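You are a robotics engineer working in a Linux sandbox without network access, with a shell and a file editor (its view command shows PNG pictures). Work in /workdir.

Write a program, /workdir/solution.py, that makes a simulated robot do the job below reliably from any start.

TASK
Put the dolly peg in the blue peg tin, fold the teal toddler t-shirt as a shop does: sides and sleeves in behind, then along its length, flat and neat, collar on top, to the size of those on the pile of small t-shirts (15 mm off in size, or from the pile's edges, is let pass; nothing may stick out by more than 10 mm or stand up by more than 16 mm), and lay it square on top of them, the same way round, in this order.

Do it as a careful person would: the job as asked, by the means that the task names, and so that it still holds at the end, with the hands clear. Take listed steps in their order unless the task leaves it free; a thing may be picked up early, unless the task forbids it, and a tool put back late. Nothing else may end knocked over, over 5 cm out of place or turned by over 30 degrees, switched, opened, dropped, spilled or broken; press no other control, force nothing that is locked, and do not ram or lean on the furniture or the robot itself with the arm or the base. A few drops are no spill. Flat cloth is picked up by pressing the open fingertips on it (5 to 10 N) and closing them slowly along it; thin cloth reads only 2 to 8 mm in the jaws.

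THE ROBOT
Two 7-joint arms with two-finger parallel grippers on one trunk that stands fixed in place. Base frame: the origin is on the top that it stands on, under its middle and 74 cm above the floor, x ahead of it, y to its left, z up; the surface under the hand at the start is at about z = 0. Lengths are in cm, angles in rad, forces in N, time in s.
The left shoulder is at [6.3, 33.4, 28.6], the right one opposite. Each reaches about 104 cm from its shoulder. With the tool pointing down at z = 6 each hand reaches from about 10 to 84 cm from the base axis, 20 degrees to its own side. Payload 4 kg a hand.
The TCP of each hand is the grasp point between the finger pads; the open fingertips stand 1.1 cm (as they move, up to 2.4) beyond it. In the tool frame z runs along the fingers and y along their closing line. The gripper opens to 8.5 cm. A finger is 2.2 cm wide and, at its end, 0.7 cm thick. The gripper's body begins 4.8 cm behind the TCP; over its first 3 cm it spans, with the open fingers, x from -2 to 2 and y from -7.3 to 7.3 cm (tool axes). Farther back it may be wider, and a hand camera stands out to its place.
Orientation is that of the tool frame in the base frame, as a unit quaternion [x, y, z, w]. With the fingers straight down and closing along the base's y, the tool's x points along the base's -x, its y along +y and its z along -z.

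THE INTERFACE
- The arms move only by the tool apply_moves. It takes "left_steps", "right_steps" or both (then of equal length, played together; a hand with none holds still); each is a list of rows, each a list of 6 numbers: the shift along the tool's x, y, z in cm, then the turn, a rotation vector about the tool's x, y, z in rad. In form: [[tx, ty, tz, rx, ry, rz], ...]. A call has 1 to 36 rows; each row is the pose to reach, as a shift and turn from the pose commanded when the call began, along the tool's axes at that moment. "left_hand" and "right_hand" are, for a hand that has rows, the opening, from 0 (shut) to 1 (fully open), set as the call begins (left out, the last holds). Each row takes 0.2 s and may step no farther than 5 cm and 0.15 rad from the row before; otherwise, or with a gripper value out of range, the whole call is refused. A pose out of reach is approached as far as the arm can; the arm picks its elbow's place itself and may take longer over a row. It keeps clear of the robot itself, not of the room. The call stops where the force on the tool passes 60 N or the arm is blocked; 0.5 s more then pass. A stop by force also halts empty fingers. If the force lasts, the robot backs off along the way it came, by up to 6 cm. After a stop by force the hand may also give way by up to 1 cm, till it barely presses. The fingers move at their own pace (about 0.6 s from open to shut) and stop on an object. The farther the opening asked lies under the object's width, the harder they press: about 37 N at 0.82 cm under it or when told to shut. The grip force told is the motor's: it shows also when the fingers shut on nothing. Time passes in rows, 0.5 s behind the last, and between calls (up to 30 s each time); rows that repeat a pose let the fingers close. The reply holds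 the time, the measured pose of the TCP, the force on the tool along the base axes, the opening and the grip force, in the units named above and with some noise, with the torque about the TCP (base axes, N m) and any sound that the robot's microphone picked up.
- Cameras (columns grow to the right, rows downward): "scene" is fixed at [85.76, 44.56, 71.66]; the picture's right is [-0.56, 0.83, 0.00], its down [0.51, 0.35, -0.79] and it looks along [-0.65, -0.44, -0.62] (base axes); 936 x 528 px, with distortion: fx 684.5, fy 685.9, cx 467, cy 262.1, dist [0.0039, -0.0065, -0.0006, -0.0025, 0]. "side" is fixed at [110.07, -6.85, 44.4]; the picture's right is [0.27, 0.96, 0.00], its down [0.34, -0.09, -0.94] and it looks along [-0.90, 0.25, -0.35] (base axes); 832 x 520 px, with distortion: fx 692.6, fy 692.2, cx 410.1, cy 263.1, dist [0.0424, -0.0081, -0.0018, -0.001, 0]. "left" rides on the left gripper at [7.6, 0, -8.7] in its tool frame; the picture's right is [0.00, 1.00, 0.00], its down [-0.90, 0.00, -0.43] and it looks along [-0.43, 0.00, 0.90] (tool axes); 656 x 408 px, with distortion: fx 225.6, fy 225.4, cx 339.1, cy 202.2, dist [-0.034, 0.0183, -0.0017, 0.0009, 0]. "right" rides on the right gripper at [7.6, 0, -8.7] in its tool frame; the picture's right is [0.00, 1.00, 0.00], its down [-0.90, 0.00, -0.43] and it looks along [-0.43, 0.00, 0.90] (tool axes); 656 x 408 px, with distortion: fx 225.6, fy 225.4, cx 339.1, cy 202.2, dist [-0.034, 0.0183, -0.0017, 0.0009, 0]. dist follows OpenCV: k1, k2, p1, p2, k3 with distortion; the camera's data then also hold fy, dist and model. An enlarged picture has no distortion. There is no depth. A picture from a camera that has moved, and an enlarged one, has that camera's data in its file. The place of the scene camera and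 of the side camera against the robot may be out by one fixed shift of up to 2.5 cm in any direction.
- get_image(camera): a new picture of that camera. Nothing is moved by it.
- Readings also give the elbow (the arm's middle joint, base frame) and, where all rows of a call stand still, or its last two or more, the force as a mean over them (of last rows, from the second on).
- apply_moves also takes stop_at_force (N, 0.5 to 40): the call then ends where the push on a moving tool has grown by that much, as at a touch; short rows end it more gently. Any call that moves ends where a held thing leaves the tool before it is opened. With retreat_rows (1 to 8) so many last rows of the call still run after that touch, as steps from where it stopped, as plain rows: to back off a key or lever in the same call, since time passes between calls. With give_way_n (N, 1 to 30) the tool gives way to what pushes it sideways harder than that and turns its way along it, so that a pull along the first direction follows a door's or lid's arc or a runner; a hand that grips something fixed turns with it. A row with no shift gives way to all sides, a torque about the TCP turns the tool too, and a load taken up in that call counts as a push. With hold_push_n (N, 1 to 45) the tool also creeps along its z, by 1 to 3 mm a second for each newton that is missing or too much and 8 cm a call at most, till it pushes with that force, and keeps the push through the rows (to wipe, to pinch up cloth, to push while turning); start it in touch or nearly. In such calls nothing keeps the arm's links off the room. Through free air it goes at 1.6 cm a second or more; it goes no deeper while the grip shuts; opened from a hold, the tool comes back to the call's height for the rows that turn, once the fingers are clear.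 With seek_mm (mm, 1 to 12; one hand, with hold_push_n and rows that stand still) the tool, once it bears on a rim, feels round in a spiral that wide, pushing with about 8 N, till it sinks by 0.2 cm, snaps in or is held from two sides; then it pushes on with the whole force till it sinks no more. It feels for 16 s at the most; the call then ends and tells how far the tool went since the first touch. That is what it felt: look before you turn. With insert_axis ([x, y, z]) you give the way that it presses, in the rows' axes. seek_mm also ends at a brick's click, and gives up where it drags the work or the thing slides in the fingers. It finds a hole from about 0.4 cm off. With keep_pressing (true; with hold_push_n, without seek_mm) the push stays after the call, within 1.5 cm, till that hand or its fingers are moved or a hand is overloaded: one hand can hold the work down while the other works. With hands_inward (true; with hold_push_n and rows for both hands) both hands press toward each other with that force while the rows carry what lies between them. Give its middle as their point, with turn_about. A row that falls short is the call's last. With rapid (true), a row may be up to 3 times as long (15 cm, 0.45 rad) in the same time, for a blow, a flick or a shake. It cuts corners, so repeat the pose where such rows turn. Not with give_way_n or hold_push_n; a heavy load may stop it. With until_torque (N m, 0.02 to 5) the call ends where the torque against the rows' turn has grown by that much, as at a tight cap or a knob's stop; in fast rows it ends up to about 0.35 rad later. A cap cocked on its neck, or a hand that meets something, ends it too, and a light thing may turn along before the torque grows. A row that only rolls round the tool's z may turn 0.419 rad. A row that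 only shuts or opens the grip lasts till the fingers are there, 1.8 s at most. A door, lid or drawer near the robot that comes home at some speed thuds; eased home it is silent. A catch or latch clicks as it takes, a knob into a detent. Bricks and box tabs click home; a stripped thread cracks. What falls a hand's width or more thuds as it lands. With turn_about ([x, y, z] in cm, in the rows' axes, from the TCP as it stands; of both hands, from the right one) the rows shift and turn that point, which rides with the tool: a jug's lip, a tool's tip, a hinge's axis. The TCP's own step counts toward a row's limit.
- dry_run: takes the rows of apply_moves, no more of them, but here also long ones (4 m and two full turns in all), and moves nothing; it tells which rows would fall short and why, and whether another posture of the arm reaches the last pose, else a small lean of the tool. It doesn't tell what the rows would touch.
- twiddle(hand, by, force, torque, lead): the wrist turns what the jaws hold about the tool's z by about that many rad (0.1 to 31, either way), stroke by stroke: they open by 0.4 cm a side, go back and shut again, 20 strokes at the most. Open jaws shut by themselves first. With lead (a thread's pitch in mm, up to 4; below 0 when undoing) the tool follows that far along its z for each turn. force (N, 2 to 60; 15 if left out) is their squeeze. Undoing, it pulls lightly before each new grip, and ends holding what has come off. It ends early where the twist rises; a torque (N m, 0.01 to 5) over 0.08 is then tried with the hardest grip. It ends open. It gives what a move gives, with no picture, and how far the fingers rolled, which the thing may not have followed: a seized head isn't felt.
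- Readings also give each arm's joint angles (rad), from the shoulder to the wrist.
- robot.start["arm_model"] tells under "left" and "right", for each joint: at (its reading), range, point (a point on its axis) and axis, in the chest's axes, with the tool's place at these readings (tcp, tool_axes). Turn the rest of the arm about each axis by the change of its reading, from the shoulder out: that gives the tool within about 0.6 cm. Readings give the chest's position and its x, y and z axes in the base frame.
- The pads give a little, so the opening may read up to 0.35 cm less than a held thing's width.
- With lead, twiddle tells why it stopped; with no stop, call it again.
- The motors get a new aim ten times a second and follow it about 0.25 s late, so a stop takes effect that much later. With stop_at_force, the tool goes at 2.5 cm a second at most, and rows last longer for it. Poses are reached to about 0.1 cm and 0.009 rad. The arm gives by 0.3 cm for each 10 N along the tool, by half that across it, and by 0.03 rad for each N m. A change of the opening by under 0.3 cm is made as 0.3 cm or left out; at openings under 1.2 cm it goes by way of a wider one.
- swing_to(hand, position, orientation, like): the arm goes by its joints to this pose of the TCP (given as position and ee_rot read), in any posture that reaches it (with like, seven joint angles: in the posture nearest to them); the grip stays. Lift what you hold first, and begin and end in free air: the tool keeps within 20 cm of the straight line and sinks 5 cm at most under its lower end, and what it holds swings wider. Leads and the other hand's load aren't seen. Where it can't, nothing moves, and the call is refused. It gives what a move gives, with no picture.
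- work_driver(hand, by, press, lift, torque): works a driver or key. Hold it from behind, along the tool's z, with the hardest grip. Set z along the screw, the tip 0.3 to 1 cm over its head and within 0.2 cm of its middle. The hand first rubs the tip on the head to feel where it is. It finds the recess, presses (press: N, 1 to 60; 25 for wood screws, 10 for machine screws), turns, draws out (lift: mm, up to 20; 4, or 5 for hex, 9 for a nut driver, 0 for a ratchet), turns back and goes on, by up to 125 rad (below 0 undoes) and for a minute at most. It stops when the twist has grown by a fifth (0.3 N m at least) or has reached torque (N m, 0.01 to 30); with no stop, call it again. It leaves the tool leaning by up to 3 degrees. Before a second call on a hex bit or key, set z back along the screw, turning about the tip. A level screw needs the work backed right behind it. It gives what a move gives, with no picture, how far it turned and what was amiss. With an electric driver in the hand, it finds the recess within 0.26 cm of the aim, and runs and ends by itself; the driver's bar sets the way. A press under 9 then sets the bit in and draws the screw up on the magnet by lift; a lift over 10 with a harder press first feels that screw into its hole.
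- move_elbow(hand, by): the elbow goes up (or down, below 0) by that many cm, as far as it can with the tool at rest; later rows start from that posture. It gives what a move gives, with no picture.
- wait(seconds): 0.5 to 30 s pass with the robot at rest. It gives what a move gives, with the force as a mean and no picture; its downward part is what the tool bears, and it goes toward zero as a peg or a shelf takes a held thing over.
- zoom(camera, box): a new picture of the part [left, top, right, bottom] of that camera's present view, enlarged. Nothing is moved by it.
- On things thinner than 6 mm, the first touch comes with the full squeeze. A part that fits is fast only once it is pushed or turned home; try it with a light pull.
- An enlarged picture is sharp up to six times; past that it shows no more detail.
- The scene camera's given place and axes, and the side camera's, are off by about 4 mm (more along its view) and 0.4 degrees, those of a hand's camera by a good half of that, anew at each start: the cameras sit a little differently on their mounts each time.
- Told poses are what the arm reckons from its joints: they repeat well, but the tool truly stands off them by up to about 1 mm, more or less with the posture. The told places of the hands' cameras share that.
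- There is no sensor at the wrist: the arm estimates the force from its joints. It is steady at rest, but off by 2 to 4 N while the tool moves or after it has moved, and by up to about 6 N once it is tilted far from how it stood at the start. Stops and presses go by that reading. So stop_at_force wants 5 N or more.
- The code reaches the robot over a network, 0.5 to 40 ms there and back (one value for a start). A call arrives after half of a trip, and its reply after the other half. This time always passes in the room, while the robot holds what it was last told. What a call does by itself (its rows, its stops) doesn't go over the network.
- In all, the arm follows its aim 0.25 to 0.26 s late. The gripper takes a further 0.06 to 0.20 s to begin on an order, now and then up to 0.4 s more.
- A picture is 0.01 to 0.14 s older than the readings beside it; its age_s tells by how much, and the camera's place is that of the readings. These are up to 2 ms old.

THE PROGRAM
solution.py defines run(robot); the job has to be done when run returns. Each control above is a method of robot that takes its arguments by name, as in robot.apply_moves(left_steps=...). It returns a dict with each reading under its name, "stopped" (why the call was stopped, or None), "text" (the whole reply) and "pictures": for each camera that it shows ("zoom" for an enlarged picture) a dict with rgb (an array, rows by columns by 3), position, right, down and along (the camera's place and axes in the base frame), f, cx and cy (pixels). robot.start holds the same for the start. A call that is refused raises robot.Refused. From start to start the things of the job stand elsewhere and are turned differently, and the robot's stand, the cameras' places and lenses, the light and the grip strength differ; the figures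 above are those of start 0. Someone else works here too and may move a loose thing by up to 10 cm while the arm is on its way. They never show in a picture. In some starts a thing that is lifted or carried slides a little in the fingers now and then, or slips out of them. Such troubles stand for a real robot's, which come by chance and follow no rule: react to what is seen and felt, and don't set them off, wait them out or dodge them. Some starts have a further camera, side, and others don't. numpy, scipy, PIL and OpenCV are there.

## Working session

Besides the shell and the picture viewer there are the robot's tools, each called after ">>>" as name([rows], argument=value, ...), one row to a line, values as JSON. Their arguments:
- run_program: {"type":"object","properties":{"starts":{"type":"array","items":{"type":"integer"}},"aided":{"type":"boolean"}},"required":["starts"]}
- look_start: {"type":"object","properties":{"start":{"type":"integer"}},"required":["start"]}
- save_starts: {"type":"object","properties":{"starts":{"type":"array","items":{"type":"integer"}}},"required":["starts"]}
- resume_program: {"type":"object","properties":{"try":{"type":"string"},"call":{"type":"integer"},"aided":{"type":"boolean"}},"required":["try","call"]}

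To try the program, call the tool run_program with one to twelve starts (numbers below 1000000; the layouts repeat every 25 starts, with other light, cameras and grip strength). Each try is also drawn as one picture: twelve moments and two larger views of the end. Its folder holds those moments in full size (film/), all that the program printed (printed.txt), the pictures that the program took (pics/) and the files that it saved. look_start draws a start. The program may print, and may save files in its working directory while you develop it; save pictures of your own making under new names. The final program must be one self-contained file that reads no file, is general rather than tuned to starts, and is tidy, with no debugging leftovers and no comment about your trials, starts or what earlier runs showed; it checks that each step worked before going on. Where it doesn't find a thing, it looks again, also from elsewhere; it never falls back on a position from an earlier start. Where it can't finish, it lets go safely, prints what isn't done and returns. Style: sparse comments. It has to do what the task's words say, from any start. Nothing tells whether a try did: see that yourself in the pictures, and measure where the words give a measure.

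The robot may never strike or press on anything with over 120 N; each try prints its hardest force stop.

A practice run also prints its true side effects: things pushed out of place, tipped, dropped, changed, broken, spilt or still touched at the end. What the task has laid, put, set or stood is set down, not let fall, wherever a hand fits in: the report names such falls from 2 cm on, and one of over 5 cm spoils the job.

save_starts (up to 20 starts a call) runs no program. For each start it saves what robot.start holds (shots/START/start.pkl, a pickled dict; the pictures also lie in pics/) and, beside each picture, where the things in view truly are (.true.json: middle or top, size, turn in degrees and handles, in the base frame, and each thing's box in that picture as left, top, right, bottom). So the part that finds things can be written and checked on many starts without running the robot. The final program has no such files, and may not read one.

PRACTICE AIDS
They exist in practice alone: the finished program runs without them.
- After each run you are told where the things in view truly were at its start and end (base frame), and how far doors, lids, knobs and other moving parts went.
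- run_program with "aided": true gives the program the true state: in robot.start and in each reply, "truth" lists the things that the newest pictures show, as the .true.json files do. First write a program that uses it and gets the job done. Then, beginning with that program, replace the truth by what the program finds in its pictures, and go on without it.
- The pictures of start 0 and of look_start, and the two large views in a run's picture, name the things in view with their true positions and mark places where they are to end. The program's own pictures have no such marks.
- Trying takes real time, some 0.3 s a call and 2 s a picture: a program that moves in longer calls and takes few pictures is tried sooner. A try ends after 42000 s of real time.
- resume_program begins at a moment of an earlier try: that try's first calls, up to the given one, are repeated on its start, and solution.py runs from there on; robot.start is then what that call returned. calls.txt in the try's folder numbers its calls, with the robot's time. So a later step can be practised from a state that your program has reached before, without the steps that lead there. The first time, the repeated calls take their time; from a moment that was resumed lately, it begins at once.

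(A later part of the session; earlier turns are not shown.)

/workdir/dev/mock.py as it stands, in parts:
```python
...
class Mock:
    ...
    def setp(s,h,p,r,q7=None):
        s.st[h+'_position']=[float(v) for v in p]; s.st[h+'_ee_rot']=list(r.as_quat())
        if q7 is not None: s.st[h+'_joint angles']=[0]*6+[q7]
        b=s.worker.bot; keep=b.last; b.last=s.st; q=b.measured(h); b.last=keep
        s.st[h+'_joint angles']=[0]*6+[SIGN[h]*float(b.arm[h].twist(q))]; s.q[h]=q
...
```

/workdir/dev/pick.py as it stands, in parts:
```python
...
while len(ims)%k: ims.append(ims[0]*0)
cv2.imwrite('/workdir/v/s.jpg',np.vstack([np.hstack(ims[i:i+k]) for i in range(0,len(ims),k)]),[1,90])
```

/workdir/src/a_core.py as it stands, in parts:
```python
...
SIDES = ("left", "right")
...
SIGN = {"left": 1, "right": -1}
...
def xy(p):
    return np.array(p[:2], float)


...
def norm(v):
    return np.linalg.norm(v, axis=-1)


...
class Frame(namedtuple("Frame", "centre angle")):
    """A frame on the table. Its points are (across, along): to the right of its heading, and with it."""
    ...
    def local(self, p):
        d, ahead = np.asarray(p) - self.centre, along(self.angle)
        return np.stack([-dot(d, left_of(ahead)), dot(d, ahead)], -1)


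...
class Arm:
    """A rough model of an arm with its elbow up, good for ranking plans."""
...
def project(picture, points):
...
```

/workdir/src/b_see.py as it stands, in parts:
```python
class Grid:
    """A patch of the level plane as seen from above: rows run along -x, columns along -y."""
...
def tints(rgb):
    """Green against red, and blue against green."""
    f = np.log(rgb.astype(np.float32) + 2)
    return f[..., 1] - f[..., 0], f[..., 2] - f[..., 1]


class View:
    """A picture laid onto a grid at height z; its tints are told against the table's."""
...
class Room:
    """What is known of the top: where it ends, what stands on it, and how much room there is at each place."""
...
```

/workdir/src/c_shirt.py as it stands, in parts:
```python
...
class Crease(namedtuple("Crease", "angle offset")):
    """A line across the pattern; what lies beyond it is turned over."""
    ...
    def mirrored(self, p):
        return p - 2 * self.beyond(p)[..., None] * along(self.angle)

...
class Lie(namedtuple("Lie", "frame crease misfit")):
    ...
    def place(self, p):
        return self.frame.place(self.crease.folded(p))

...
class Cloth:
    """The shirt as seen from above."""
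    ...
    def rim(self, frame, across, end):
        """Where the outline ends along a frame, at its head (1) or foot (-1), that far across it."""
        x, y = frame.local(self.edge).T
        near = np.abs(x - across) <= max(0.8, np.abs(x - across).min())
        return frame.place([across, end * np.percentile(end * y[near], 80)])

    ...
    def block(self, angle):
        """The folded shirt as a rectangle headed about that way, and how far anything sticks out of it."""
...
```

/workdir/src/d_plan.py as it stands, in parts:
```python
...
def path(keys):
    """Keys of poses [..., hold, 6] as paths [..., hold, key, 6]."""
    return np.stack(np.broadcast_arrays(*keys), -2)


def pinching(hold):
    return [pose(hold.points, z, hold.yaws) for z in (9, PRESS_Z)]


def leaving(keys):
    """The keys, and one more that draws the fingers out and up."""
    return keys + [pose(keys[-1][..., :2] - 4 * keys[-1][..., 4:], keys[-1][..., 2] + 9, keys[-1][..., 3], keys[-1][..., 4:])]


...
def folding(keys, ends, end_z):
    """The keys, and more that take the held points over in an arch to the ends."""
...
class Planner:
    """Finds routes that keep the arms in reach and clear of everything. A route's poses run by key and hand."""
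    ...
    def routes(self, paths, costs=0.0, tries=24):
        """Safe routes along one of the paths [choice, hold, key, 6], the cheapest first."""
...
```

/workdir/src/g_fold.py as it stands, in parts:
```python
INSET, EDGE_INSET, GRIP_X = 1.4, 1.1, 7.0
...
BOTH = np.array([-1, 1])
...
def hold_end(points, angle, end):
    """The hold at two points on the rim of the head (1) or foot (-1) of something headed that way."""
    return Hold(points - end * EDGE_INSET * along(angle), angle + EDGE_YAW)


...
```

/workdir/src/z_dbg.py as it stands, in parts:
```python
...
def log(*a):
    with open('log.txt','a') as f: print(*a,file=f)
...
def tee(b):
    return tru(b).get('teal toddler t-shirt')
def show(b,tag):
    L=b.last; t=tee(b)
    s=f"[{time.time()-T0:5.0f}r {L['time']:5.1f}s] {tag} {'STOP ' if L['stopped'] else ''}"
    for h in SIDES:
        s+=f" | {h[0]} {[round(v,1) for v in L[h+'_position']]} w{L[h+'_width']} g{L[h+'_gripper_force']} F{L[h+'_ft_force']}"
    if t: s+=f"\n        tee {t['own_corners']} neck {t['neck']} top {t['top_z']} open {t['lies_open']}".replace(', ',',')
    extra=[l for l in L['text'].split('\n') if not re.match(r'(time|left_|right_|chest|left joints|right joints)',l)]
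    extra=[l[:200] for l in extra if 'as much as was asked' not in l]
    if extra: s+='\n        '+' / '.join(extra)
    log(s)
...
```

```bash
cd /workdir; cat > dev/ld.py <<'EOF'
import sys,os,pickle,time,glob,re; sys.path.insert(0,'/workdir'); sys.path.insert(0,'/workdir/dev')
exec(''.join(open(f).read() for f in sorted(glob.glob('/workdir/src/[a-y]_*.py'))))
np.set_printoptions(precision=2,suppress=True,linewidth=170)
KINDS=[f'arm{i}' for i in range(5,18)]+[f'body{i}' for i in range(7,18)]+[f'own{i}' for i in range(10,18)]+[f'room{i}' for i in range(10,18)]+['reach','twist']
def kind(j): return 'cross' if j==0 else 'LR'[(j-1)//42]+':'+KINDS[(j-1)%42]
def load(run,s,n):
    d=pickle.load(open(f'/workdir/runs/{run}_start{s}/view{n}.pkl','rb'))
    g=Grid((0,0),1,d['scale']); g.corner=d['corner']; g.shape=d['shape']
    v=View.__new__(View); v.grid=g; v.rgb=d['rgb'][...,::-1].astype(np.float32); v.seen=v.rgb.sum(-1)>0
    t=d.get('colour') or min(d['colours'].values(),key=lambda c:c[2]); soft=cv2.GaussianBlur(v.rgb,(0,0),1.0); u,w=tints(soft)
    v.u,v.v,v.light=u-t[0],w-t[1],soft[...,1]/t[2]; v.clipped=soft[...,0]>247
    m=np.unpackbits(d['mask'])[:g.shape[0]*g.shape[1]].reshape(g.shape)>0
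    c=Cloth(v,m); c.d=d; c.tee=([x for x in d['truth'] or [] if x['name'].startswith('teal')]+[None])[0]; return c
EOF
cat > /tmp/t.py <<'EOF'
exec(open('/workdir/dev/ld.py').read())
for s,n in((312,5),(303,5),(324,10)):
    c=load('014',s,n); b=c.block(c.d['angle']); f=b.frame
    pts=np.array([c.rim(f,k*GRIP_X,-1) for k in BOTH]); print(b,pts,f.local(pts))
    hold=hold_end(pts,f.angle,-1)
    arms={s_:Arm(np.array([6.3,33.4*SIGN[s_]])) for s_ in SIDES}; P=Planner(arms,Room([np.zeros(2)]+[a.base for a in arms.values()]))
    ends=f.place(Crease(math.pi/2,b.size[1]/2-19.6-.5).mirrored(f.local(hold.points)))
    print(len(list(P.routes(path(leaving(folding(pinching(hold),ends,2.0)))))))
    for fl,p in P.tried[:3]:
        i,j=np.unravel_index(fl.argmax(),fl.shape); print(fl.max(),kind(j),i,p[i])
EOF
python3 /tmp/t.py; grep -A3 -h -E "SEE [0-9]+ (side|strip)" runs/014_start{300,303,324}/log.txt | grep -E "SEE|area|lie" | cut -c1-120 | sed 's/ | l .*//' | head -40; grep -h -E "CANNOT|swing|GO CUT" runs/014*/log.txt | cut -c1-260 | grep -v "w1\.[34]" | head -40
```

```text
Block(frame=Frame(centre=array([45.6 , -2.56]), angle=np.float64(2.0130753723029855)), size=array([16.7 , 38.87]), ragged=np.float64(1.574389652860491)) [[ 47.58 -23.09]
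 [ 47.51   9.77]] [[ -7.   -19.4 ]
 [  7.    10.33]]
0
9.663852072908071 cross 8 [[ 58.24 -12.9   11.     3.58   0.43  -0.25]
 [ 31.15  11.59  11.     3.58  -0.12  -0.56]]
9.663852072908071 cross 8 [[ 58.24 -12.9   11.     0.44   0.5   -0.13]
 [ 31.15  11.59  11.     3.58  -0.15  -0.54]]
9.663852072908071 cross 8 [[ 58.24 -12.9   11.     3.58   0.41  -0.14]
 [ 31.15  11.59  11.     6.73   0.71  -0.01]]
Block(frame=Frame(centre=array([23.42, 18.62]), angle=np.float64(4.187608447735354)), size=array([16.  , 38.98]), ragged=np.float64(1.6657144920765221)) [[39.21 31.91]
 [15.52 18.95]] [[ -7.   -19.41]
 [  7.     3.68]]
0
17.834693656610806 cross 8 [[19.91 -1.41 11.    2.62  0.28  0.21]
 [21.37 29.04 11.    2.62 -0.15  0.46]]
17.834693656610806 cross 8 [[19.91 -1.41 11.    2.62  0.25  0.24]
 [21.37 29.04 11.    5.76 -0.28  0.43]]
1.5876657154974048 L:arm5 3 [[16.32 20.33  4.03  2.62 -0.39  1.12]
 [34.22 23.3  10.43  5.76  0.3  -0.03]]
Block(frame=Frame(centre=array([37.1 ,  5.66]), angle=np.float64(4.411499431774111)), size=array([16.63, 39.37]), ragged=np.float64(2.4585263579599435)) [[49.62 22.36]
 [27.26 -2.45]] [[ -7.   -19.66]
 [  7.    10.66]]
0
22.20039346338522 cross 8 [[ 37.94 -15.26  11.     2.84   0.31  -0.15]
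 [ 34.74  21.67  11.     5.98   0.32  -0.36]]
22.20039346338522 cross 8 [[ 37.94 -15.26  11.     2.84   0.29  -0.16]
 [ 34.74  21.67  11.     2.84   0.31  -0.36]]
8.817211829485613 cross 0 [[26.93 -3.5   9.    2.84  0.23 -0.14]
 [49.29 21.31  9.    5.98  0.04  0.12]]
[  997r 194.6s] SEE 4 side 
        area 800 print 0 block [23.6, 19.2] 248.9 size [21.5, 36.9] ragged 5.8 | true centre [22.8, 19.4, 0.7] size None
        lie [19.5, 21.8] 243 crease -2.6 5.9 misfit 0.40
[ 1172r 234.4s] SEE 5 strip 
        area 556 print 0 block [20.8, 20.8] 238.3 size [14.8, 38.0] ragged 1.5 | true centre [21.0, 20.3, 1.0] size None
        lie [28.5, 16.9] 54 crease 3.2 -0.9 misfit 1.25
[ 1080r 206.8s] SEE 4 side 
        area 823 print 0 block [26.1, 18.0] 250.0 size [21.6, 38.1] ragged 5.9 | true centre [25.2, 17.7, 0.6] size None
        lie [22.0, 20.4] 245 crease -1.8 6.0 misfit 0.21
[ 1238r 234.1s] SEE 5 strip 
        area 617 print 0 block [23.4, 18.6] 239.9 size [16.0, 39.0] ragged 1.7 | true centre [23.5, 18.1, 0.8] size None
        lie [29.3, 16.1] 64 crease -6.5 1.9 misfit 0.97
[ 2735r 541.9s] SEE 12 side 
        area 669 print 0 block [29.2, 16.4] 254.5 size [20.1, 34.5] ragged 5.3 | true centre [27.9, 15.3, 0.9] size None
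        lie [42.1, 15.5] 199 crease -111.5 -2.2 misfit 1.11
[  952r 180.1s] SEE 4 side 
        area 706 print 0 block [39.4, -2.6] 136.1 size [19.7, 29.8] ragged 7.7 | true centre [42.0, -3.2, 0.9] size None
        lie [46.1, -2.4] 134 crease -13.0 5.1 misfit 0.96
[ 1271r 230.0s] SEE 5 side 
        area 639 print 0 block [41.8, 3.8] 231.3 size [19.3, 27.8] ragged 7.7 | true centre [44.0, 4.9, 1.0] size None y
        lie [49.7, 4.7] 228 crease -168.5 4.4 misfit 1.30
[ 2055r 396.6s] SEE 8 side 
        area 850 print 10 block [41.5, 3.2] 312.6 size [22.3, 38.7] ragged 4.4 | true centre [40.7, 2.4, 0.6] size None 
        lie [37.2, 0.9] 301 crease 4.0 6.2 misfit 0.28
[ 2328r 448.0s] SEE 9 side 
        area 809 print 0 block [39.9, 5.9] 264.9 size [21.2, 37.4] ragged 6.0 | true centre [38.8, 5.6, 0.6] size None y
        lie [35.3, 7.3] 258 crease -1.4 6.0 misfit 0.30
[ 2504r 481.4s] SEE 10 strip 
        area 648 print 0 block [37.1, 5.7] 252.8 size [16.6, 39.4] ragged 2.5 | true centre [36.9, 5.3, 0.8] size None y
        lie [31.2, 7.9] 74 crease -178.2 2.0 misfit 0.96
[ 2797r 530.6s] SEE 12 side 
        area 626 print 7 block [44.4, 0.1] 116.6 size [16.6, 36.7] ragged 8.6 | true centre [45.3, -1.2, 0.9] size None 
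        lie [50.6, 2.4] 288 crease -172.2 1.6 misfit 0.93
[ 3073r 705.0s] SEE 13 side 
        area 400 print 2 block [20.7, 8.0] 83.3 size [15.1, 32.1] ragged 3.6 | true centre [19.9, 4.0, 1.6] size None ya
        lie [12.9, 10.5] 247 crease -0.0 -0.1 misfit 2.23
[ 1160r 219.6s]    GO CUT  | l [34.9, 37.8, 16.1] w2.96 g0.0 F[0.0, 1.7, 1.2] | r [12.7, 15.4, 17.9] w8.51 g0.1 F[-0.8, 0.6, -2.2]
   swing left [36.0, 50.0, 32.0, 3.7, 0.0, 0.0] True
   swing right [36.0, -50.0, 32.0, 2.6, 0.0, 0.0] True
   CANNOT right hand would fall short: row 7, 8, 9, 10, 11, 12, 13, 14 (row 7: the arm would meet the other arm; short by 2.5 cm and 0.017 rad; another posture of the arm reaches the last pose) {'left': [36.0, 50.0, 32.0, 3.7, 0.0, 0.0], 'right': [22.4, 7.6, 4
   swing left [36.0, 50.0, 32.0, 3.7, 0.0, 0.0] True
   swing right [36.0, -50.0, 32.0, 2.6, 0.0, 0.0] True
[ 2752r 512.8s]    GO CUT  | l [31.4, 11.8, 8.9] w0.33 g38.6 F[0.8, -0.1, 1.1] | r [57.8, 3.2, 5.3] w0.37 g14.5 F[-1.0, 1.4, -1.1]
[ 1910r 347.6s]    GO CUT STOP  | l [50.1, 25.8, 37.2] w0.32 g22.7 F[-0.2, -0.1, 0.2] | r [20.5, -3.1, 37.1] w0.0 g18.4 F[-2.2, -0.5, -0.8]
   CANNOT left hand would fall short: row 8 (row 8: the arm would meet the robot's body; short by 6.8 cm and 0.07 rad; another posture of the arm reaches the last pose) {'right': [45.9, -3.2, 9.5, 4.0, 0.0, 0.0], 'left': [36.1, 33.2, 9.5, 2.6, -0.0, 0.0]}
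   CANNOT left hand would fall short: row 8, 9, 10, 11, 12 (row 8: the arm would meet the robot's body; short by 6.1 cm and 0.122 rad; another posture of the arm reaches the last pose) {'right': [43.9, -3.2, 9.5, 4.0, 0.0, 0.0], 'left': [34.1, 33.2, 9.5, 2.6, 
   CANNOT left hand would fall short: row 7 (row 7: the arm would meet the other arm; short by 10.5 cm and 0.14 rad; no clear posture reaches the last pose from here; it does with the tool turned by [-0.227, -0.471, 0.0] rad about the base axes) / right hand w
   swing left [36.0, 50.0, 32.0, 3.7, 0.0, 0.0] True
   swing right [36.0, -50.0, 32.0, 2.6, 0.0, 0.0] True
   CANNOT left hand would fall short: row 8, 9 (row 8: the arm would meet the other arm; short by 2.7 cm and 0.017 rad; another posture of the arm reaches the last pose) / right hand would fall short: row 8, 9 (row 8: the arm would meet the other arm; short by
   swing left [36.0, 50.0, 32.0, 3.7, 0.0, 0.0] True
   swing right [36.0, -50.0, 32.0, 2.6, 0.0, 0.0] True
   CANNOT left hand would fall short: row 4 (row 4: the arm would meet the other arm; short by 3.1 cm and 0.314 rad; another posture of the arm reaches the last pose) / right hand would fall short: row 4 (row 4: the arm would meet the other arm; short by 8.5 c
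   CANNOT left hand would fall short: row 7, 8 (row 7: the arm would meet the other arm; short by 3.4 cm and 0.017 rad; another posture of the arm reaches the last pose) / right hand would fall short: row 7, 8 (row 7: the arm would meet the other arm; short by
   swing left [36.0, 50.0, 32.0, 3.7, 0.0, 0.0] True
   swing right [36.0, -50.0, 32.0, 2.6, 0.0, 0.0] True
   CANNOT right hand would fall short: row 4 (row 4: the arm would meet the other arm; short by 0.6 cm and 0.017 rad; another posture of the arm reaches the last pose) {'right': [4.6, 9.0, 9.5, 4.0, -0.0, -0.0], 'left': [25.4, 45.0, 9.5, 5.0, -0.1, -0.1]}
   CANNOT left hand would fall short: row 4, 5, 6, 7, 8, 9, 10, 11, 12 (row 4: the arm would meet the other arm; short by 6.3 cm and 0.122 rad; another posture of the arm reaches the last pose) / right hand would fall short: row 12 (row 12: the arm would meet 
   CANNOT left hand would fall short: row 5, 6, 7, 8, 9, 10, 16, 17, 18, 19 (row 5: joint 1 at its end (1 is at the shoulder); short by 3.3 cm and 0.035 rad; another posture of the arm reaches the last pose) {'left': [57.3, 14.0, 10.2, 1.2, -0.2, 0.5], 'right'
   CANNOT left hand would fall short: row 5, 6, 7, 8, 9, 10, 16, 17, 18, 19 (row 5: joint 1 at its end (1 is at the shoulder); short by 2.0 cm and 0.0 rad; another posture of the arm reaches the last pose) {'left': [57.3, 14.0, 10.2, 4.4, -0.2, 0.5], 'right': 
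   CANNOT left hand would fall short: row 5, 6, 7, 8, 9, 10, 16, 17, 18, 19 (row 5: joint 1 at its end (1 is at the shoulder); short by 2.7 cm and 0.017 rad; another posture of the arm reaches the last pose) {'left': [57.3, 14.0, 10.2, 4.4, -0.2, 0.5], 'right'
   CANNOT left hand would fall short: row 5, 6, 7, 8, 9, 10, 16, 17, 18, 19 (row 5: joint 1 at its end (1 is at the shoulder); short by 3.3 cm and 0.017 rad; another posture of the arm reaches the last pose) {'left': [57.3, 14.0, 10.2, 1.2, -0.2, 0.5], 'right'
   CANNOT left hand would fall short: row 7, 8 (row 7: the arm would meet the other arm; short by 1.8 cm and 0.017 rad; no clear posture reaches the last pose from here; it does with the tool turned by [-0.227, -0.14, 0.0] rad about the base axes) / right hand
   swing left [36.0, 50.0, 32.0, 3.7, 0.0, 0.0] True
   swing right [36.0, -50.0, 32.0, 2.6, 0.0, 0.0] True
[ 1896r 343.2s]    GO CUT STOP  | l [43.1, 20.6, 32.3] w0.09 g0.1 F[-0.1, 0.4, -1.0] | r [7.6, 2.5, 32.1] w0.37 g31.5 F[1.4, -0.1, -0.3]
[ 1499r 269.0s]    GO CUT  | l [59.2, 2.7, 2.9] w3.0 g0.0 F[0.4, -1.3, 1.5] | r [33.9, -22.3, 3.5] w3.04 g0.1 F[0.9, 0.0, 1.3]
   CANNOT right hand would fall short: row 11, 12, 13, 14, 15 (row 11: joint 1 at its end (1 is at the shoulder); short by 16.2 cm and 0.035 rad; another posture of the arm reaches the last pose) {'left': [48.6, 18.9, 10.2, 1.9, -0.6, 0.4], 'right': [41.4, -8.
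   CANNOT right hand would fall short: row 11, 12, 13, 14, 15 (row 11: joint 1 at its end (1 is at the shoulder); short by 13.6 cm and 0.017 rad; another posture of the arm reaches the last pose) {'left': [38.2, 20.4, 10.2, 2.2, -0.8, 0.2], 'right': [38.4, -7.
   CANNOT right hand would fall short: row 11, 12, 13, 14, 15 (row 11: joint 1 at its end (1 is at the shoulder); short by 15.6 cm and 0.035 rad; another posture of the arm reaches the last pose) {'left': [40.2, 22.4, 10.2, 2.2, -0.8, 0.2], 'right': [40.4, -5.
   CANNOT right hand would fall short: row 11, 12, 13, 14, 15 (row 11: joint 1 at its end (1 is at the shoulder); short by 15.9 cm and 0.017 rad; another posture of the arm reaches the last pose) {'left': [38.2, 22.4, 10.2, 2.2, -0.8, 0.2], 'right': [38.4, -5.
   CANNOT right hand would fall short: row 11, 12, 13, 14 (row 11: joint 1 at its end (1 is at the shoulder); short by 12.7 cm and 0.017 rad; another posture of the arm reaches the last pose) {'left': [40.2, 20.4, 10.2, 2.2, -0.8, 0.2], 'right': [40.4, -7.9, 1
   CANNOT right hand would fall short: row 11, 12, 13, 14, 15 (row 11: joint 1 at its end (1 is at the shoulder); short by 13.6 cm and 0.052 rad; another posture of the arm reaches the last pose) {'left': [42.2, 22.4, 10.2, 2.2, -0.8, 0.2], 'right': [42.4, -5.
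   CANNOT right hand would fall short: row 11, 12, 13, 14 (row 11: joint 1 at its end (1 is at the shoulder); short by 11.9 cm and 0.017 rad; another posture of the arm reaches the last pose) {'left': [42.2, 20.4, 10.2, 2.2, -0.8, 0.2], 'right': [42.4, -7.9, 1
   CANNOT right hand would fall short: row 11, 12, 13, 14, 15 (row 11: joint 1 at its end (1 is at the shoulder); short by 15.7 cm and 0.017 rad; another posture of the arm reaches the last pose) {'left': [46.6, 18.9, 10.2, 1.9, -0.6, 0.4], 'right': [39.4, -8.
   CANNOT right hand would fall short: row 11, 12, 13, 14, 15 (row 11: joint 1 at its end (1 is at the shoulder); short by 18.1 cm and 0.0 rad; another posture of the arm reaches the last pose) {'left': [44.6, 20.9, 10.2, 1.9, -0.7, 0.4], 'right': [37.4, -6.5,
```

```bash
cd /workdir; cat > /tmp/t.py <<'EOF'
exec(open('/workdir/dev/ld.py').read())
import ast
for s,n in((312,4),(303,4),(300,4),(324,8),(324,9),(313,4),(314,4)):
    L=open(f'runs/014_start{s}/log.txt').read(); i=L.index(f'SEE {n} side'); pre=L[:i]; post=L[i:]
    m=re.search(r'lie \[(.*?), (.*?)\] (\S+) crease (\S+) (\S+)',post); f=Frame(np.array([float(m[1]),float(m[2])]),math.radians(float(m[3])))
    car=ast.literal_eval(re.findall(r'carry True (\{.*?\})',pre)[-1]); tc=ast.literal_eval(re.findall(r'tee (\[\[.*?\]\])',pre)[-1]); tp=ast.literal_eval(re.findall(r'tee (\[\[.*?\]\])',pre)[-2])
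    pin=ast.literal_eval(re.findall(r'pinch True (\{.*?\})',pre)[-1])
    c=load('014',s,n); a=re.findall(r'angle (\S+) place \[(.*?), (.*?)\]',pre)[-1]; lead=np.sign(math.cos(math.radians(float(m[4]))))
    pl=Frame(np.array([float(a[1]),float(a[2])]),math.radians(float(a[0]))); pl=Frame(pl.place([4*lead,0]),pl.angle)
    print(s,n,'crease',m[4],m[5],'body vs plan',pl.local(f.centre)*(lead,1),round(float(m[3])-float(a[0])),'hands',(f.local(np.array([q[:2] for q in car.values()]))*(lead,1)).ravel(),'held corners',(f.local(np.array(tc)[:,:2])*(lead,1)).round(1).tolist(),'after',(f.local(np.array(c.tee['own_corners'])[:,:2])*(lead,1)).round(1).tolist(),'neck',f.local(xy(c.tee['neck'])))
EOF
python3 /tmp/t.py; ls runs/014_start303/pics | head -50 | tr '\n' ' '
```

```text
312 4 crease -3.0 6.0 body vs plan [ 4.41 -2.43] 4 hands [ -0.68 -15.09  -6.28  12.61] held corners [[-1.7, -15.2], [-11.2, -17.3], [-21.3, 11.5], [-6.4, 13.0]] after [[-2.0, -15.1], [-11.2, -17.3], [-21.7, 11.1], [-7.8, 11.8]] neck [ 0.16 18.47]
303 4 crease -1.8 6.0 body vs plan [ 4.33 -1.43] 5 hands [ -1.03 -16.04  -6.14  11.75] held corners [[-2.6, -16.4], [-14.6, -18.5], [-21.8, 11.3], [-6.7, 12.4]] after [[-3.0, -16.6], [-14.5, -18.3], [-21.9, 11.2], [-8.2, 11.9]] neck [ 0.28 18.34]
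300 4 crease -2.6 5.9 body vs plan [ 4.46 -0.66] 3 hands [ -0.8  -16.82  -6.88  10.77] held corners [[-2.6, -17.1], [-14.4, -18.7], [-22.0, 11.2], [-6.8, 11.4]] after [[-2.7, -17.2], [-14.2, -18.6], [-22.0, 11.2], [-8.0, 10.8]] neck [-0.27 17.71]
324 8 crease 4.0 6.2 body vs plan [-0.09  0.17] 1 hands [  4.62 -17.78  -2.42   9.58] held corners [[-13.6, -18.9], [4.9, -18.7], [-3.4, 9.3], [-21.7, 10.7]] after [[-13.7, -18.9], [4.5, -19.1], [-8.3, 5.1], [-22.0, 10.4]] neck [ 0.46 18.62]
324 9 crease -1.4 6.0 body vs plan [ 4.2  -1.22] 3 hands [ -0.21 -16.26  -6.3   11.34] held corners [[-2.0, -16.8], [-14.3, -17.5], [-21.7, 11.1], [-7.2, 11.8]] after [[-2.3, -16.7], [-14.3, -17.4], [-21.9, 11.0], [-7.8, 11.4]] neck [ 0.13 18.12]
313 4 crease -8.0 6.1 body vs plan [ 1.11 -2.14] 8 hands [  1.48 -15.74  -2.18  12.27] held corners [[2.0, -15.8], [-6.1, -9.7], [-22.5, 10.0], [-1.5, 12.4]] after [[2.0, -16.6], [-6.2, -9.9], [-22.5, 10.0], [-5.9, 12.0]] neck [ 0.14 18.04]
314 4 crease -12.0 4.4 body vs plan [ 6.88 -3.65] 15 hands [ -5.86 -12.76  -6.07  15.49] held corners [[-6.2, -12.1], [-6.8, -13.0], [-21.0, 10.4], [-5.9, 16.5]] after [[-6.5, -11.5], [-6.9, -12.1], [-21.0, 10.5], [-6.5, 16.6]] neck [-0.77 18.33]
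000_left.json 000_left.png 000_right.json 000_right.png 000_scene.json 000_scene.png 000_side.json 000_side.png 005_left.json 005_left.png 006_right.json 006_right.png 009_left.json 009_left.png 013_left.json 013_left.png 014_zoom.json 014_zoom.png 018_right.json 018_right.png 019_zoom.json 019_zoom.png 024_left.json 024_left.png 030_left.json 030_left.png 039_left.json 039_left.png 040_zoom.json 040_zoom.png 043_left.json 043_left.png 044_zoom.json 044_zoom.png 048_right.json 048_right.png 049_zoom.json 049_zoom.png 063_scene.json 063_scene.png 064_side.json 064_side.png 070_right.json 070_right.png 071_zoom.json 071_zoom.png 094_scene.json 094_scene.png 095_side.json 095_side.png 
```

```bash
cd /workdir; grep -c "CANNOT" runs/014*/log.txt | tr '\n' ' ' | sed 's/runs\/014_start//g; s/\/log.txt//g'; echo; grep -c "joint 1 at" runs/014*/log.txt | tr '\n' ' '| sed 's/runs\/014_start//g; s/\/log.txt//g'; echo; for s in 324 313; do grep -E "joints|MOVE|CANNOT|GO CUT|swing" runs/014_start$s/log.txt | cut -c1-150 | sed 's/CANNOT.*(row/CANNOT(/' | cut -c1-125| awk '{k=substr($0,1,12); if(k!=p)print; p=k}' | tail -32; echo; done; grep -A2 "GO CUT" runs/014_start{302,314}/log.txt | grep -v tee | cut -c1-420 | tail -8; grep -E "pinch False" runs/014*/log.txt | cut -c1-300
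```

```text
300:1 302:0 303:8 308:0 309:0 312:5 313:0 314:0 316:0 322:0 323:0 324:26 
300:0 302:0 303:0 308:0 309:0 312:4 313:0 314:0 316:0 322:0 323:0 324:25 
[   81r  50.1s]    GO CUT STOP  | l [36.0, 50.0, 34.4] w8.52 g0.0 F[0.9, -0.8, 1.2] | r [57.1, -30.5, 3.2] w1.41 g22.3 F[1.1,
MOVE kite
        joints [[-0.267, 0.073, 0.274, 1.663, -0.019, 1.403, 0.033], [0.691, 0.6, -0.164, 2.241, 0.323, 0.304, -0.539]]
MOVE hung
        joints [[0.208, 1.077, -0.55, 1.155, 0.562, 1.045, 2.133], [1.25, 0.623, 0.248, 2.159, -0.374, 0.391, -1.164]]
MOVE side
        joints [[0.576, 0.572, -0.202, 2.367, 0.534, 0.223, -0.421], [0.929, 1.192, 0.492, 0.782, -0.506, 1.194, 0.428]]
MOVE side
        joints [[1.026, 1.084, 0.424, 1.031, -0.45, 1.08, 1.042], [0.981, 0.557, 0.099, 2.37, -0.218, 0.211, -0.169]]
MOVE kite
        joints [[0.766, 0.6, 0.201, 2.227, -0.321, 0.34, 1.59], [0.709, 0.171, 1.45, 1.698, -0.176, 1.419, 0.248]]
MOVE hung
        joints [[0.778, 1.127, 0.663, 1.031, -0.646, 1.143, 0.218], [1.62, 0.787, 0.852, 2.107, -0.963, 0.7, -0.243]]
MOVE side
   CANNOT( 11: joint 1 at its end (1 is at the shoulder); short by 16.2 cm and 0.035 rad; anot
        joints [[1.302, 0.717, 0.264, 1.897, -0.298, 0.565, -1.325], [2.815, -0.827, 2.381, 2.018, 0.913, 0.651, -2.599]]
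MOVE side
        joints [[0.197, 0.614, -0.155, 2.19, 0.298, 0.354, 1.129], [0.726, 1.052, 0.304, 1.075, -0.305, 0.984, 0.009]]
MOVE strip
        joints [[0.154, 0.763, -0.168, 1.773, 0.204, 0.618, 2.29], [0.257, 0.927, -0.435, 1.463, 0.469, 0.846, 1.859]]
MOVE packet
MOVE side
        joints [[0.723, 0.757, 0.447, 1.854, -0.532, 0.632, 0.408], [1.239, 0.874, 1.0, 2.058, -1.063, 0.827, -0.522]]
MOVE side
   CANNOT( 11: joint 1 at its end (1 is at the shoulder); short by 14.2 cm and 0.035 rad; anot
MOVE hung
   CANNOT( 14: joint 1, 7 at its end (1 is at the shoulder); short by 10.4 cm and 0.035 rad; another posture o
   swing left [36.0, 50.0, 32.0, 3.7, 0.0, 0.0] True
   swing right [36.0, -50.0, 32.0, 2.6, 0.0, 0.0] True
        joints [[0.941, 1.07, -0.7, 1.463, 1.148, 1.281, 0.553], [0.616, 0.726, -0.073, 1.89, 0.26, 0.747, -2.759]]
[ 3008r 685.5s]    GO CUT STOP  | l [25.5, -12.1, 16.4] w0.21 g34.6 F[-0.8, 0.3, 1.2] | r [45.2, -14.2, 16.7] w0.09 g0.1 F[2.

[   84r  51.9s]    GO CUT STOP  | l [20.3, 53.9, 3.0] w1.4 g20.0 F[0.9, 0.0, 0.8] | r [36.1, -50.0, 34.4] w8.53 g0.1 F[0.3, 0
MOVE kite
        joints [[0.173, 0.674, -0.49, 2.18, 0.749, 0.454, -1.648], [-0.332, 0.075, 0.208, 1.663, -0.021, 1.4, 0.033]]
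MOVE hung
        joints [[-2.449, -1.04, -2.724, 1.138, -0.414, 1.026, 2.8], [1.103, 0.653, -0.14, 2.066, 0.208, 0.431, -2.122]]
MOVE side
        joints [[-0.328, 0.705, -0.719, 2.32, 1.093, 0.48, -0.068], [1.623, 0.716, 0.265, 1.902, -0.304, 0.557, -1.396]]
MOVE side
MOVE kite
        joints [[-0.318, 1.255, -1.447, 2.272, 1.4, 1.274, 0.147], [0.26, 0.096, 0.874, 1.672, -0.08, 1.414, 0.119]]
MOVE strip
MOVE side
MOVE kite
        joints [[-0.323, 1.234, -1.429, 2.278, 1.395, 1.246, 0.129], [0.26, 0.091, 0.871, 1.674, -0.075, 1.41, 0.113]]
MOVE side
MOVE kite
        joints [[0.04, 0.677, -0.595, 2.253, 0.901, 0.454, 0.698], [0.229, 0.089, 0.829, 1.674, -0.07, 1.41, 0.099]]
MOVE hung
        joints [[-1.379, -0.883, -2.121, 2.08, -1.073, 0.845, 0.178], [0.527, 1.025, -0.098, 1.119, 0.105, 0.988, 2.606]]
MOVE side
MOVE hung
        joints [[0.136, 0.592, -0.209, 2.292, 0.419, 0.291, 0.913], [0.632, 0.539, -0.002, 2.459, 0.019, 0.138, 0.464]]
MOVE side
        joints [[-0.25, 0.661, -0.574, 2.309, 0.958, 0.419, 0.382], [1.484, 0.75, 0.072, 1.778, -0.079, 0.613, -1.859]]
MOVE kite
        joints [[-0.323, 1.344, -1.515, 2.236, 1.421, 1.382, 0.169], [0.258, 0.093, 0.862, 1.672, -0.072, 1.41, 0.106]]
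MOVE hung
        joints [[1.009, 0.723, -0.478, 2.021, 0.639, 0.541, -2.154], [0.545, 0.998, -0.012, 1.171, 0.017, 0.965, 2.145]]

runs/014_start302/log.txt:[ 1910r 347.6s]    GO CUT STOP  | l [50.1, 25.8, 37.2] w0.32 g22.7 F[-0.2, -0.1, 0.2] | r [20.5, -3.1, 37.1] w0.0 g18.4 F[-2.2, -0.5, -0.8]
runs/014_start302/log.txt-        stopped in row 10 (right hand): the held thing left the tool; the commanded pose is now the measured one
--
runs/014_start314/log.txt:[   81r  51.4s]    GO CUT STOP  | l [48.9, 7.0, 3.2] w1.4 g20.3 F[2.1, -0.2, 1.1] | r [36.0, -49.9, 34.3] w8.53 g0.2 F[1.4, 2.0, 1.4]
runs/014_start314/log.txt-[   83r  53.5s] peg move True  | l [48.9, 7.0, 12.2] w2.6 g0.1 F[2.3, 1.3, -1.6] | r [36.0, -49.9, 34.3] w8.53 g0.0 F[1.4, 2.0, 1.3]
--
runs/014_start314/log.txt:[ 1896r 343.2s]    GO CUT STOP  | l [43.1, 20.6, 32.3] w0.09 g0.1 F[-0.1, 0.4, -1.0] | r [7.6, 2.5, 32.1] w0.37 g31.5 F[1.4, -0.1, -0.3]
runs/014_start314/log.txt-        stopped in row 8 (left hand): the held thing left the tool; the commanded pose is now the measured one
runs/014_start313/log.txt:[ 1163r 228.9s]  pinch False {'left': [33.07, 17.88, 0.05, 1.09, 0.0, -0.0]}  | l [33.2, 17.9, 2.8] w0.0 g2.0 F[-1.1, -0.2, 6.4] | r [36.1, -49.9, 34.4] w8.53 g0.1 F[2.3, 0.2, 1.4]
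runs/014_start322/log.txt:[ 1705r 319.5s]  pinch False {'right': [20.62, -2.52, 0.05, 3.13, 0.0, 0.0], 'left': [60.0, 4.3, 0.05, 3.1, 0.01, -0.0]}  | l [62.3, 7.1, 2.4] w0.0 g29.7 F[-0.2, -1.2, 1.9] | r [19.3, -3.5, 2.6] w0.0 g30.8 F[0.7, 0.0, 22.3]
runs/014_start322/log.txt:[ 1765r 341.9s]  pinch False {'right': [20.82, -2.65, 0.05, 3.16, 0.0, 0.0], 'left': [59.85, 4.11, 0.05, 2.98, 0.01, -0.0]}  | l [62.1, 6.9, 2.5] w0.0 g31.2 F[-0.6, -2.3, 4.5] | r [19.5, -3.6, 2.6] w0.12 g39.0 F[-0.2, 0.0, 20.6]
runs/014_start322/log.txt:[ 1849r 364.9s]  pinch False {'right': [20.89, -2.62, 0.05, 3.17, 0.0, 0.0], 'left': [59.81, 4.29, 0.05, 3.05, 0.01, -0.0]}  | l [62.1, 7.0, 2.5] w0.0 g31.5 F[-0.2, -1.8, 4.0] | r [19.5, -3.5, 2.6] w0.12 g38.7 F[-0.8, 2.3, 18.7]
runs/014_start322/log.txt:[ 1925r 387.7s]  pinch False {'right': [20.75, -2.69, 0.05, 3.07, 0.0, 0.0], 'left': [59.84, 4.41, 0.05, 3.05, 0.01, -0.0]}  | l [62.1, 7.2, 2.5] w0.0 g30.4 F[-0.7, -1.3, 4.7] | r [19.4, -3.6, 2.6] w0.12 g38.3 F[-0.1, 2.2, 21.7]
```

```bash
cd /workdir; grep -n -A12 "1499r" runs/014_start322/log.txt | grep -v "tee " | cut -c1-400; grep -B12 "1499r" runs/014_start322/log.txt | grep -v "tee " | cut -c1-330;  grep -A3 "1160r\|2752r" runs/014_start30*/log.txt | grep -v "tee " | cut -c1-500; sed -n 1,3p runs/014_start322/calls.txt | cut -c1-200; grep -n "269\.\|268\.\|267\." runs/014_start322/calls.txt | cut -c1-300
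```

```text
76:[ 1499r 269.0s]    GO CUT  | l [59.2, 2.7, 2.9] w3.0 g0.0 F[0.4, -1.3, 1.5] | r [33.9, -22.3, 3.5] w3.04 g0.1 F[0.9, 0.0, 1.3]
78-        left hand out of reach, approached as far as the arm can: row 1 (row 1: the arm can't take that pose from this posture; short by 0.0 cm and 0.07 rad) / right hand out of reach, approached as far as the arm can: row 1 (row 1: the arm can't take that pose from this posture; short by 0.0 cm and 0.052 rad)
79-   -> hung angle 315 place [39.9, -1.9] took 231r
80-[ 1510r 275.5s] SEE 7 hung  | l [38.2, 52.9, 34.3] w3.0 g0.1 F[0.1, -1.2, 0.9] | r [34.0, -7.3, 47.5] w8.5 g0.1 F[2.1, 0.3, 0.9]
82-        area 726 print 0 block [37.0, -7.8] 307.6 size [25.4, 31.2] ragged 2.7 | true centre [38.4, -10.4, 1.0] size None yaw None
83-        lie [30.3, -9.2] 205 crease 101.7 6.6 misfit 1.48
84-MOVE kite
85-[ 1546r 287.6s]  pinch True {'right': [54.81, -11.69, 0.05, 3.03, 0.02, -0.0]}  | l [38.2, 52.9, 34.3] w3.0 g0.1 F[0.1, -1.1, 0.9] | r [53.5, -12.9, 2.8] w0.2 g38.5 F[0.4, 1.3, 16.6]
87-        joints [[0.45, 0.36, 1.415, 1.592, -0.356, 1.503, 0.464], [-2.231, -1.047, -2.128, 1.613, -1.018, 1.054, 0.295]]
88-[ 1640r 297.5s]  carry True {'right': [61.0, 5.0, 0.5, 3.4, 0.0, 0.0]}  | l [38.2, 52.9, 34.3] w3.0 g0.0 F[0.0, -1.3, 0.9] | r [59.6, 3.6, 3.0] w0.2 g39.2 F[-3.2, -0.8, 10.6]
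   -> hung angle 330 place [40.3, -2.0] took 203r
[ 1272r 244.2s] SEE 6 hung  | l [35.9, 49.9, 34.3] w2.96 g0.0 F[-0.3, -0.5, 0.5] | r [35.9, -5.9, 48.0] w8.46 g0.1 F[0.7, -2.2, 1.0]
        area 633 print 51 block [42.8, -4.6] 308.8 size [23.3, 26.5] ragged 11.9 | true centre [41.8, -3.5, 0.8] size None yaw None
        lie [47.8, -6.9] 200 crease -140.9 1.4 misfit 0.62
MOVE hung
[ 1371r 259.0s]  pinch True {'right': [33.35, -20.87, 0.05, 3.66, 0.0, 0.0], 'left': [32.02, 9.48, 0.05, 2.15, 0.0, 0.0]}  | l [32.0, 9.4, 2.6] w0.27 g38.5 F[0.3, -1.7, 5.9] | r [33.4, -20.8, 2.6] w0.43 g13.1 F[1.1, -0.4, 8.0]
        joints [[0.869, 0.611, 0.19, 2.187, -0.323, 0.363, 0.581], [0.267, 0.578, -0.202, 2.335, 0.457, 0.257, -0.368]]
[ 1469r 266.3s]  carry True {'right': [32.33, -23.67, 0.5, 2.83, 0.0, 0.0], 'left': [61.67, 5.67, 0.5, 1.32, 0.0, 0.0]}  | l [60.4, 4.1, 2.8] w0.27 g38.2 F[-13.6, -14.4, 0.9] | r [33.2, -22.9, 3.2] w0.35 g38.5 F[12.9, 14.7, 1.8]
[ 1499r 269.0s]    GO CUT  | l [59.2, 2.7, 2.9] w3.0 g0.0 F[0.4, -1.3, 1.5] | r [33.9, -22.3, 3.5] w3.04 g0.1 F[0.9, 0.0, 1.3]
runs/014_start300/log.txt:[ 1160r 219.6s]    GO CUT  | l [34.9, 37.8, 16.1] w2.96 g0.0 F[0.0, 1.7, 1.2] | r [12.7, 15.4, 17.9] w8.51 g0.1 F[-0.8, 0.6, -2.2]
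runs/014_start300/log.txt-        right hand out of reach, approached as far as the arm can: row 5 (row 5: the arm would meet the other arm; short by 1.3 cm and 0.052 rad)
runs/014_start300/log.txt-   swing left [36.0, 50.0, 32.0, 3.7, 0.0, 0.0] True
--
runs/014_start300/log.txt:[ 2752r 512.8s]    GO CUT  | l [31.4, 11.8, 8.9] w0.33 g38.6 F[0.8, -0.1, 1.1] | r [57.8, 3.2, 5.3] w0.37 g14.5 F[-1.0, 1.4, -1.1]
runs/014_start300/log.txt-        left hand out of reach, approached as far as the arm can: row 17 (row 17: the arm would meet the robot's body; short by 1.0 cm and 0.017 rad)
runs/014_start300/log.txt-[ 2774r 514.4s]  carry False {'right': [58.42, 4.15, 1.2, 4.44, 0.41, 0.75], 'left': [31.08, 11.26, 1.2, 3.16, 0.42, 0.74]}  | l [30.2, 9.7, 2.8] w0.33 g38.4 F[1.4, 1.1, 2.5] | r [57.6, 2.6, 2.7] w0.37 g13.9 F[-1.6, 0.7, -0.9]
1 7.7 s swing_to
2 15.9 s swing_to
3 15.9 s get_image
132:132 269.0 s apply_moves
```

```bash
cd /workdir; cat > dev/crop.py <<'EOF'
exec(open('/workdir/dev/ld.py').read())
import json
# crop.py width cols run:start:pic:x:y:z:radius ...
w,k=int(sys.argv[1]),int(sys.argv[2]); ims=[]
for a in sys.argv[3:]:
    run,s,n,x,y,z,r=a.split(':'); f=glob.glob(f'/workdir/runs/{run}_start{s}/pics/{int(n):03d}_*.png')[0]; j=json.load(open(f[:-4]+'.json')); im=cv2.imread(f)
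    p={q:np.array(v) if isinstance(v,list) else v for q,v in j.items()}; P=np.array([float(x),float(y),float(z)]); uv=project(p,P); R=float(r)*p['f']/norm(P-p['position'])
    M=np.array([[w/2/R,0,w/2-uv[0]*w/2/R],[0,w/2/R,w*.35-uv[1]*w/2/R]]); im=cv2.warpAffine(im,M,(w,int(w*.7)),flags=cv2.INTER_CUBIC); cv2.putText(im,f'{s} {n}',(3,14),0,.5,(0,255,255),1); ims.append(im)
while len(ims)%k: ims.append(ims[0]*0)
cv2.imwrite('/workdir/v/s.jpg',np.vstack([np.hstack(ims[i:i+k]) for i in range(0,len(ims),k)]),[1,90])
EOF
for s in 312 303 324; do ls runs/014_start$s/pics | grep -E "(scene|side).png" | tr '\n' ' '; echo; done; grep -A9 "MOVE strip" runs/014_start{303,324}/log.txt | grep -E "pinch|carry|tee" | cut -c1-250 | sed 's/.*log.txt-//'
```

```text
000_scene.png 000_side.png 061_scene.png 062_side.png 081_scene.png 082_side.png 101_scene.png 102_side.png 118_scene.png 119_side.png 142_scene.png 143_side.png 160_scene.png 161_side.png 179_scene.png 180_side.png 217_scene.png 218_side.png 236_scene.png 237_side.png 252_scene.png 253_side.png 269_scene.png 270_side.png 
000_scene.png 000_side.png 063_scene.png 064_side.png 094_scene.png 095_side.png 115_scene.png 116_side.png 132_scene.png 133_side.png 166_scene.png 167_side.png 184_scene.png 185_side.png 201_scene.png 202_side.png 219_scene.png 220_side.png 244_scene.png 245_side.png 261_scene.png 262_side.png 279_scene.png 280_side.png 
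000_scene.png 000_side.png 064_scene.png 065_side.png 084_scene.png 085_side.png 104_scene.png 105_side.png 125_scene.png 126_side.png 143_scene.png 144_side.png 160_scene.png 161_side.png 211_scene.png 212_side.png 229_scene.png 230_side.png 246_scene.png 247_side.png 268_scene.png 269_side.png 340_scene.png 341_side.png 
[ 1167r 223.6s]  pinch True {'left': [41.29, 30.55, 0.05, 3.5, -0.01, -0.0], 'right': [36.67, 2.42, 0.05, 5.64, 0.0, 0.0]}  | l [41.4, 30.5, 2.8] w0.23 g8.5 F[-1.5, -0.3, 6.0] | r [36.8, 2.5, 2.7] w0.31 g12.4 F[-0.6, -0.4, 1
        tee [[32.6,34.2,0.6],[42.9,31.5,0.1],[37.9,1.6,0.3],[24.6,6.2,0.9]] neck [14.2,3.9,0.2] top 3.6 open 0.67
[ 1204r 226.4s]  carry True {'left': [40.17, 31.14, 1.4, 3.5, 0.59, -0.7], 'right': [19.92, 11.06, 1.4, 5.64, 0.76, -0.39]}  | l [39.0, 32.4, 3.0] w0.23 g8.2 F[2.2, -1.1, -1.4] | r [18.5, 12.0, 3.3] w0.27 g12.8 F[2.4, -0.6, 
        tee [[32.6,34.1,0.6],[41.9,31.6,1.7],[20.8,10.6,2.6],[23.7,6.6,1.5]] neck [14.2,3.9,0.2] top 4.1 open 0.51
        tee [[32.3,34.0,0.5],[40.8,31.2,2.1],[19.9,10.6,3.7],[23.2,5.7,1.3]] neck [13.5,3.4,0.2] top 4.0 open 0.52
[ 2415r 466.6s]  pinch True {'left': [51.29, 20.81, 0.05, 0.41, -0.0, -0.0], 'right': [53.97, -6.81, 0.05, 5.85, 0.0, 0.0]}  | l [51.3, 20.7, 2.7] w0.33 g5.5 F[-0.3, -0.8, 5.3] | r [54.2, -6.7, 2.7] w0.33 g10.4 F[0.9, 1.1, 5
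        tee [[41.6,23.5,0.6],[52.8,21.5,0.9],[55.0,-7.1,0.2],[40.8,-5.4,1.4]] neck [31.5,-10.5,0.2] top 3.3 open 0.66
[ 2453r 469.4s]  carry True {'left': [50.63, 20.96, 1.4, 0.41, 0.64, -0.14], 'right': [35.76, -2.46, 1.4, 5.85, 0.83, -0.2]}  | l [49.2, 21.2, 3.3] w0.33 g5.4 F[-1.1, 0.1, 3.3] | r [34.4, -2.1, 3.4] w0.33 g10.6 F[5.5, -0.5, 
        tee [[41.6,23.6,0.6],[51.5,21.7,2.7],[36.7,-3.0,2.4],[37.7,-5.1,1.3]] neck [31.4,-10.5,0.2] top 3.7 open 0.52
        tee [[41.4,23.2,0.6],[53.0,20.6,1.0],[37.0,-3.2,4.1],[37.3,-6.4,0.9]] neck [30.6,-11.3,0.2] top 4.4 open 0.55
```

```bash
cd /workdir; python3 dev/crop.py 600 3 014:312:101:45:-3:3:24 014:312:102:45:-3:3:24 014:312:118:45:-3:3:24 014:312:119:45:-3:3:24 014:324:246:38:6:3:24 014:324:247:38:6:3:24 014:324:268:38:6:3:24 014:324:269:38:6:3:24 014:303:132:25:18:3:24
```

```text
(no output)
```

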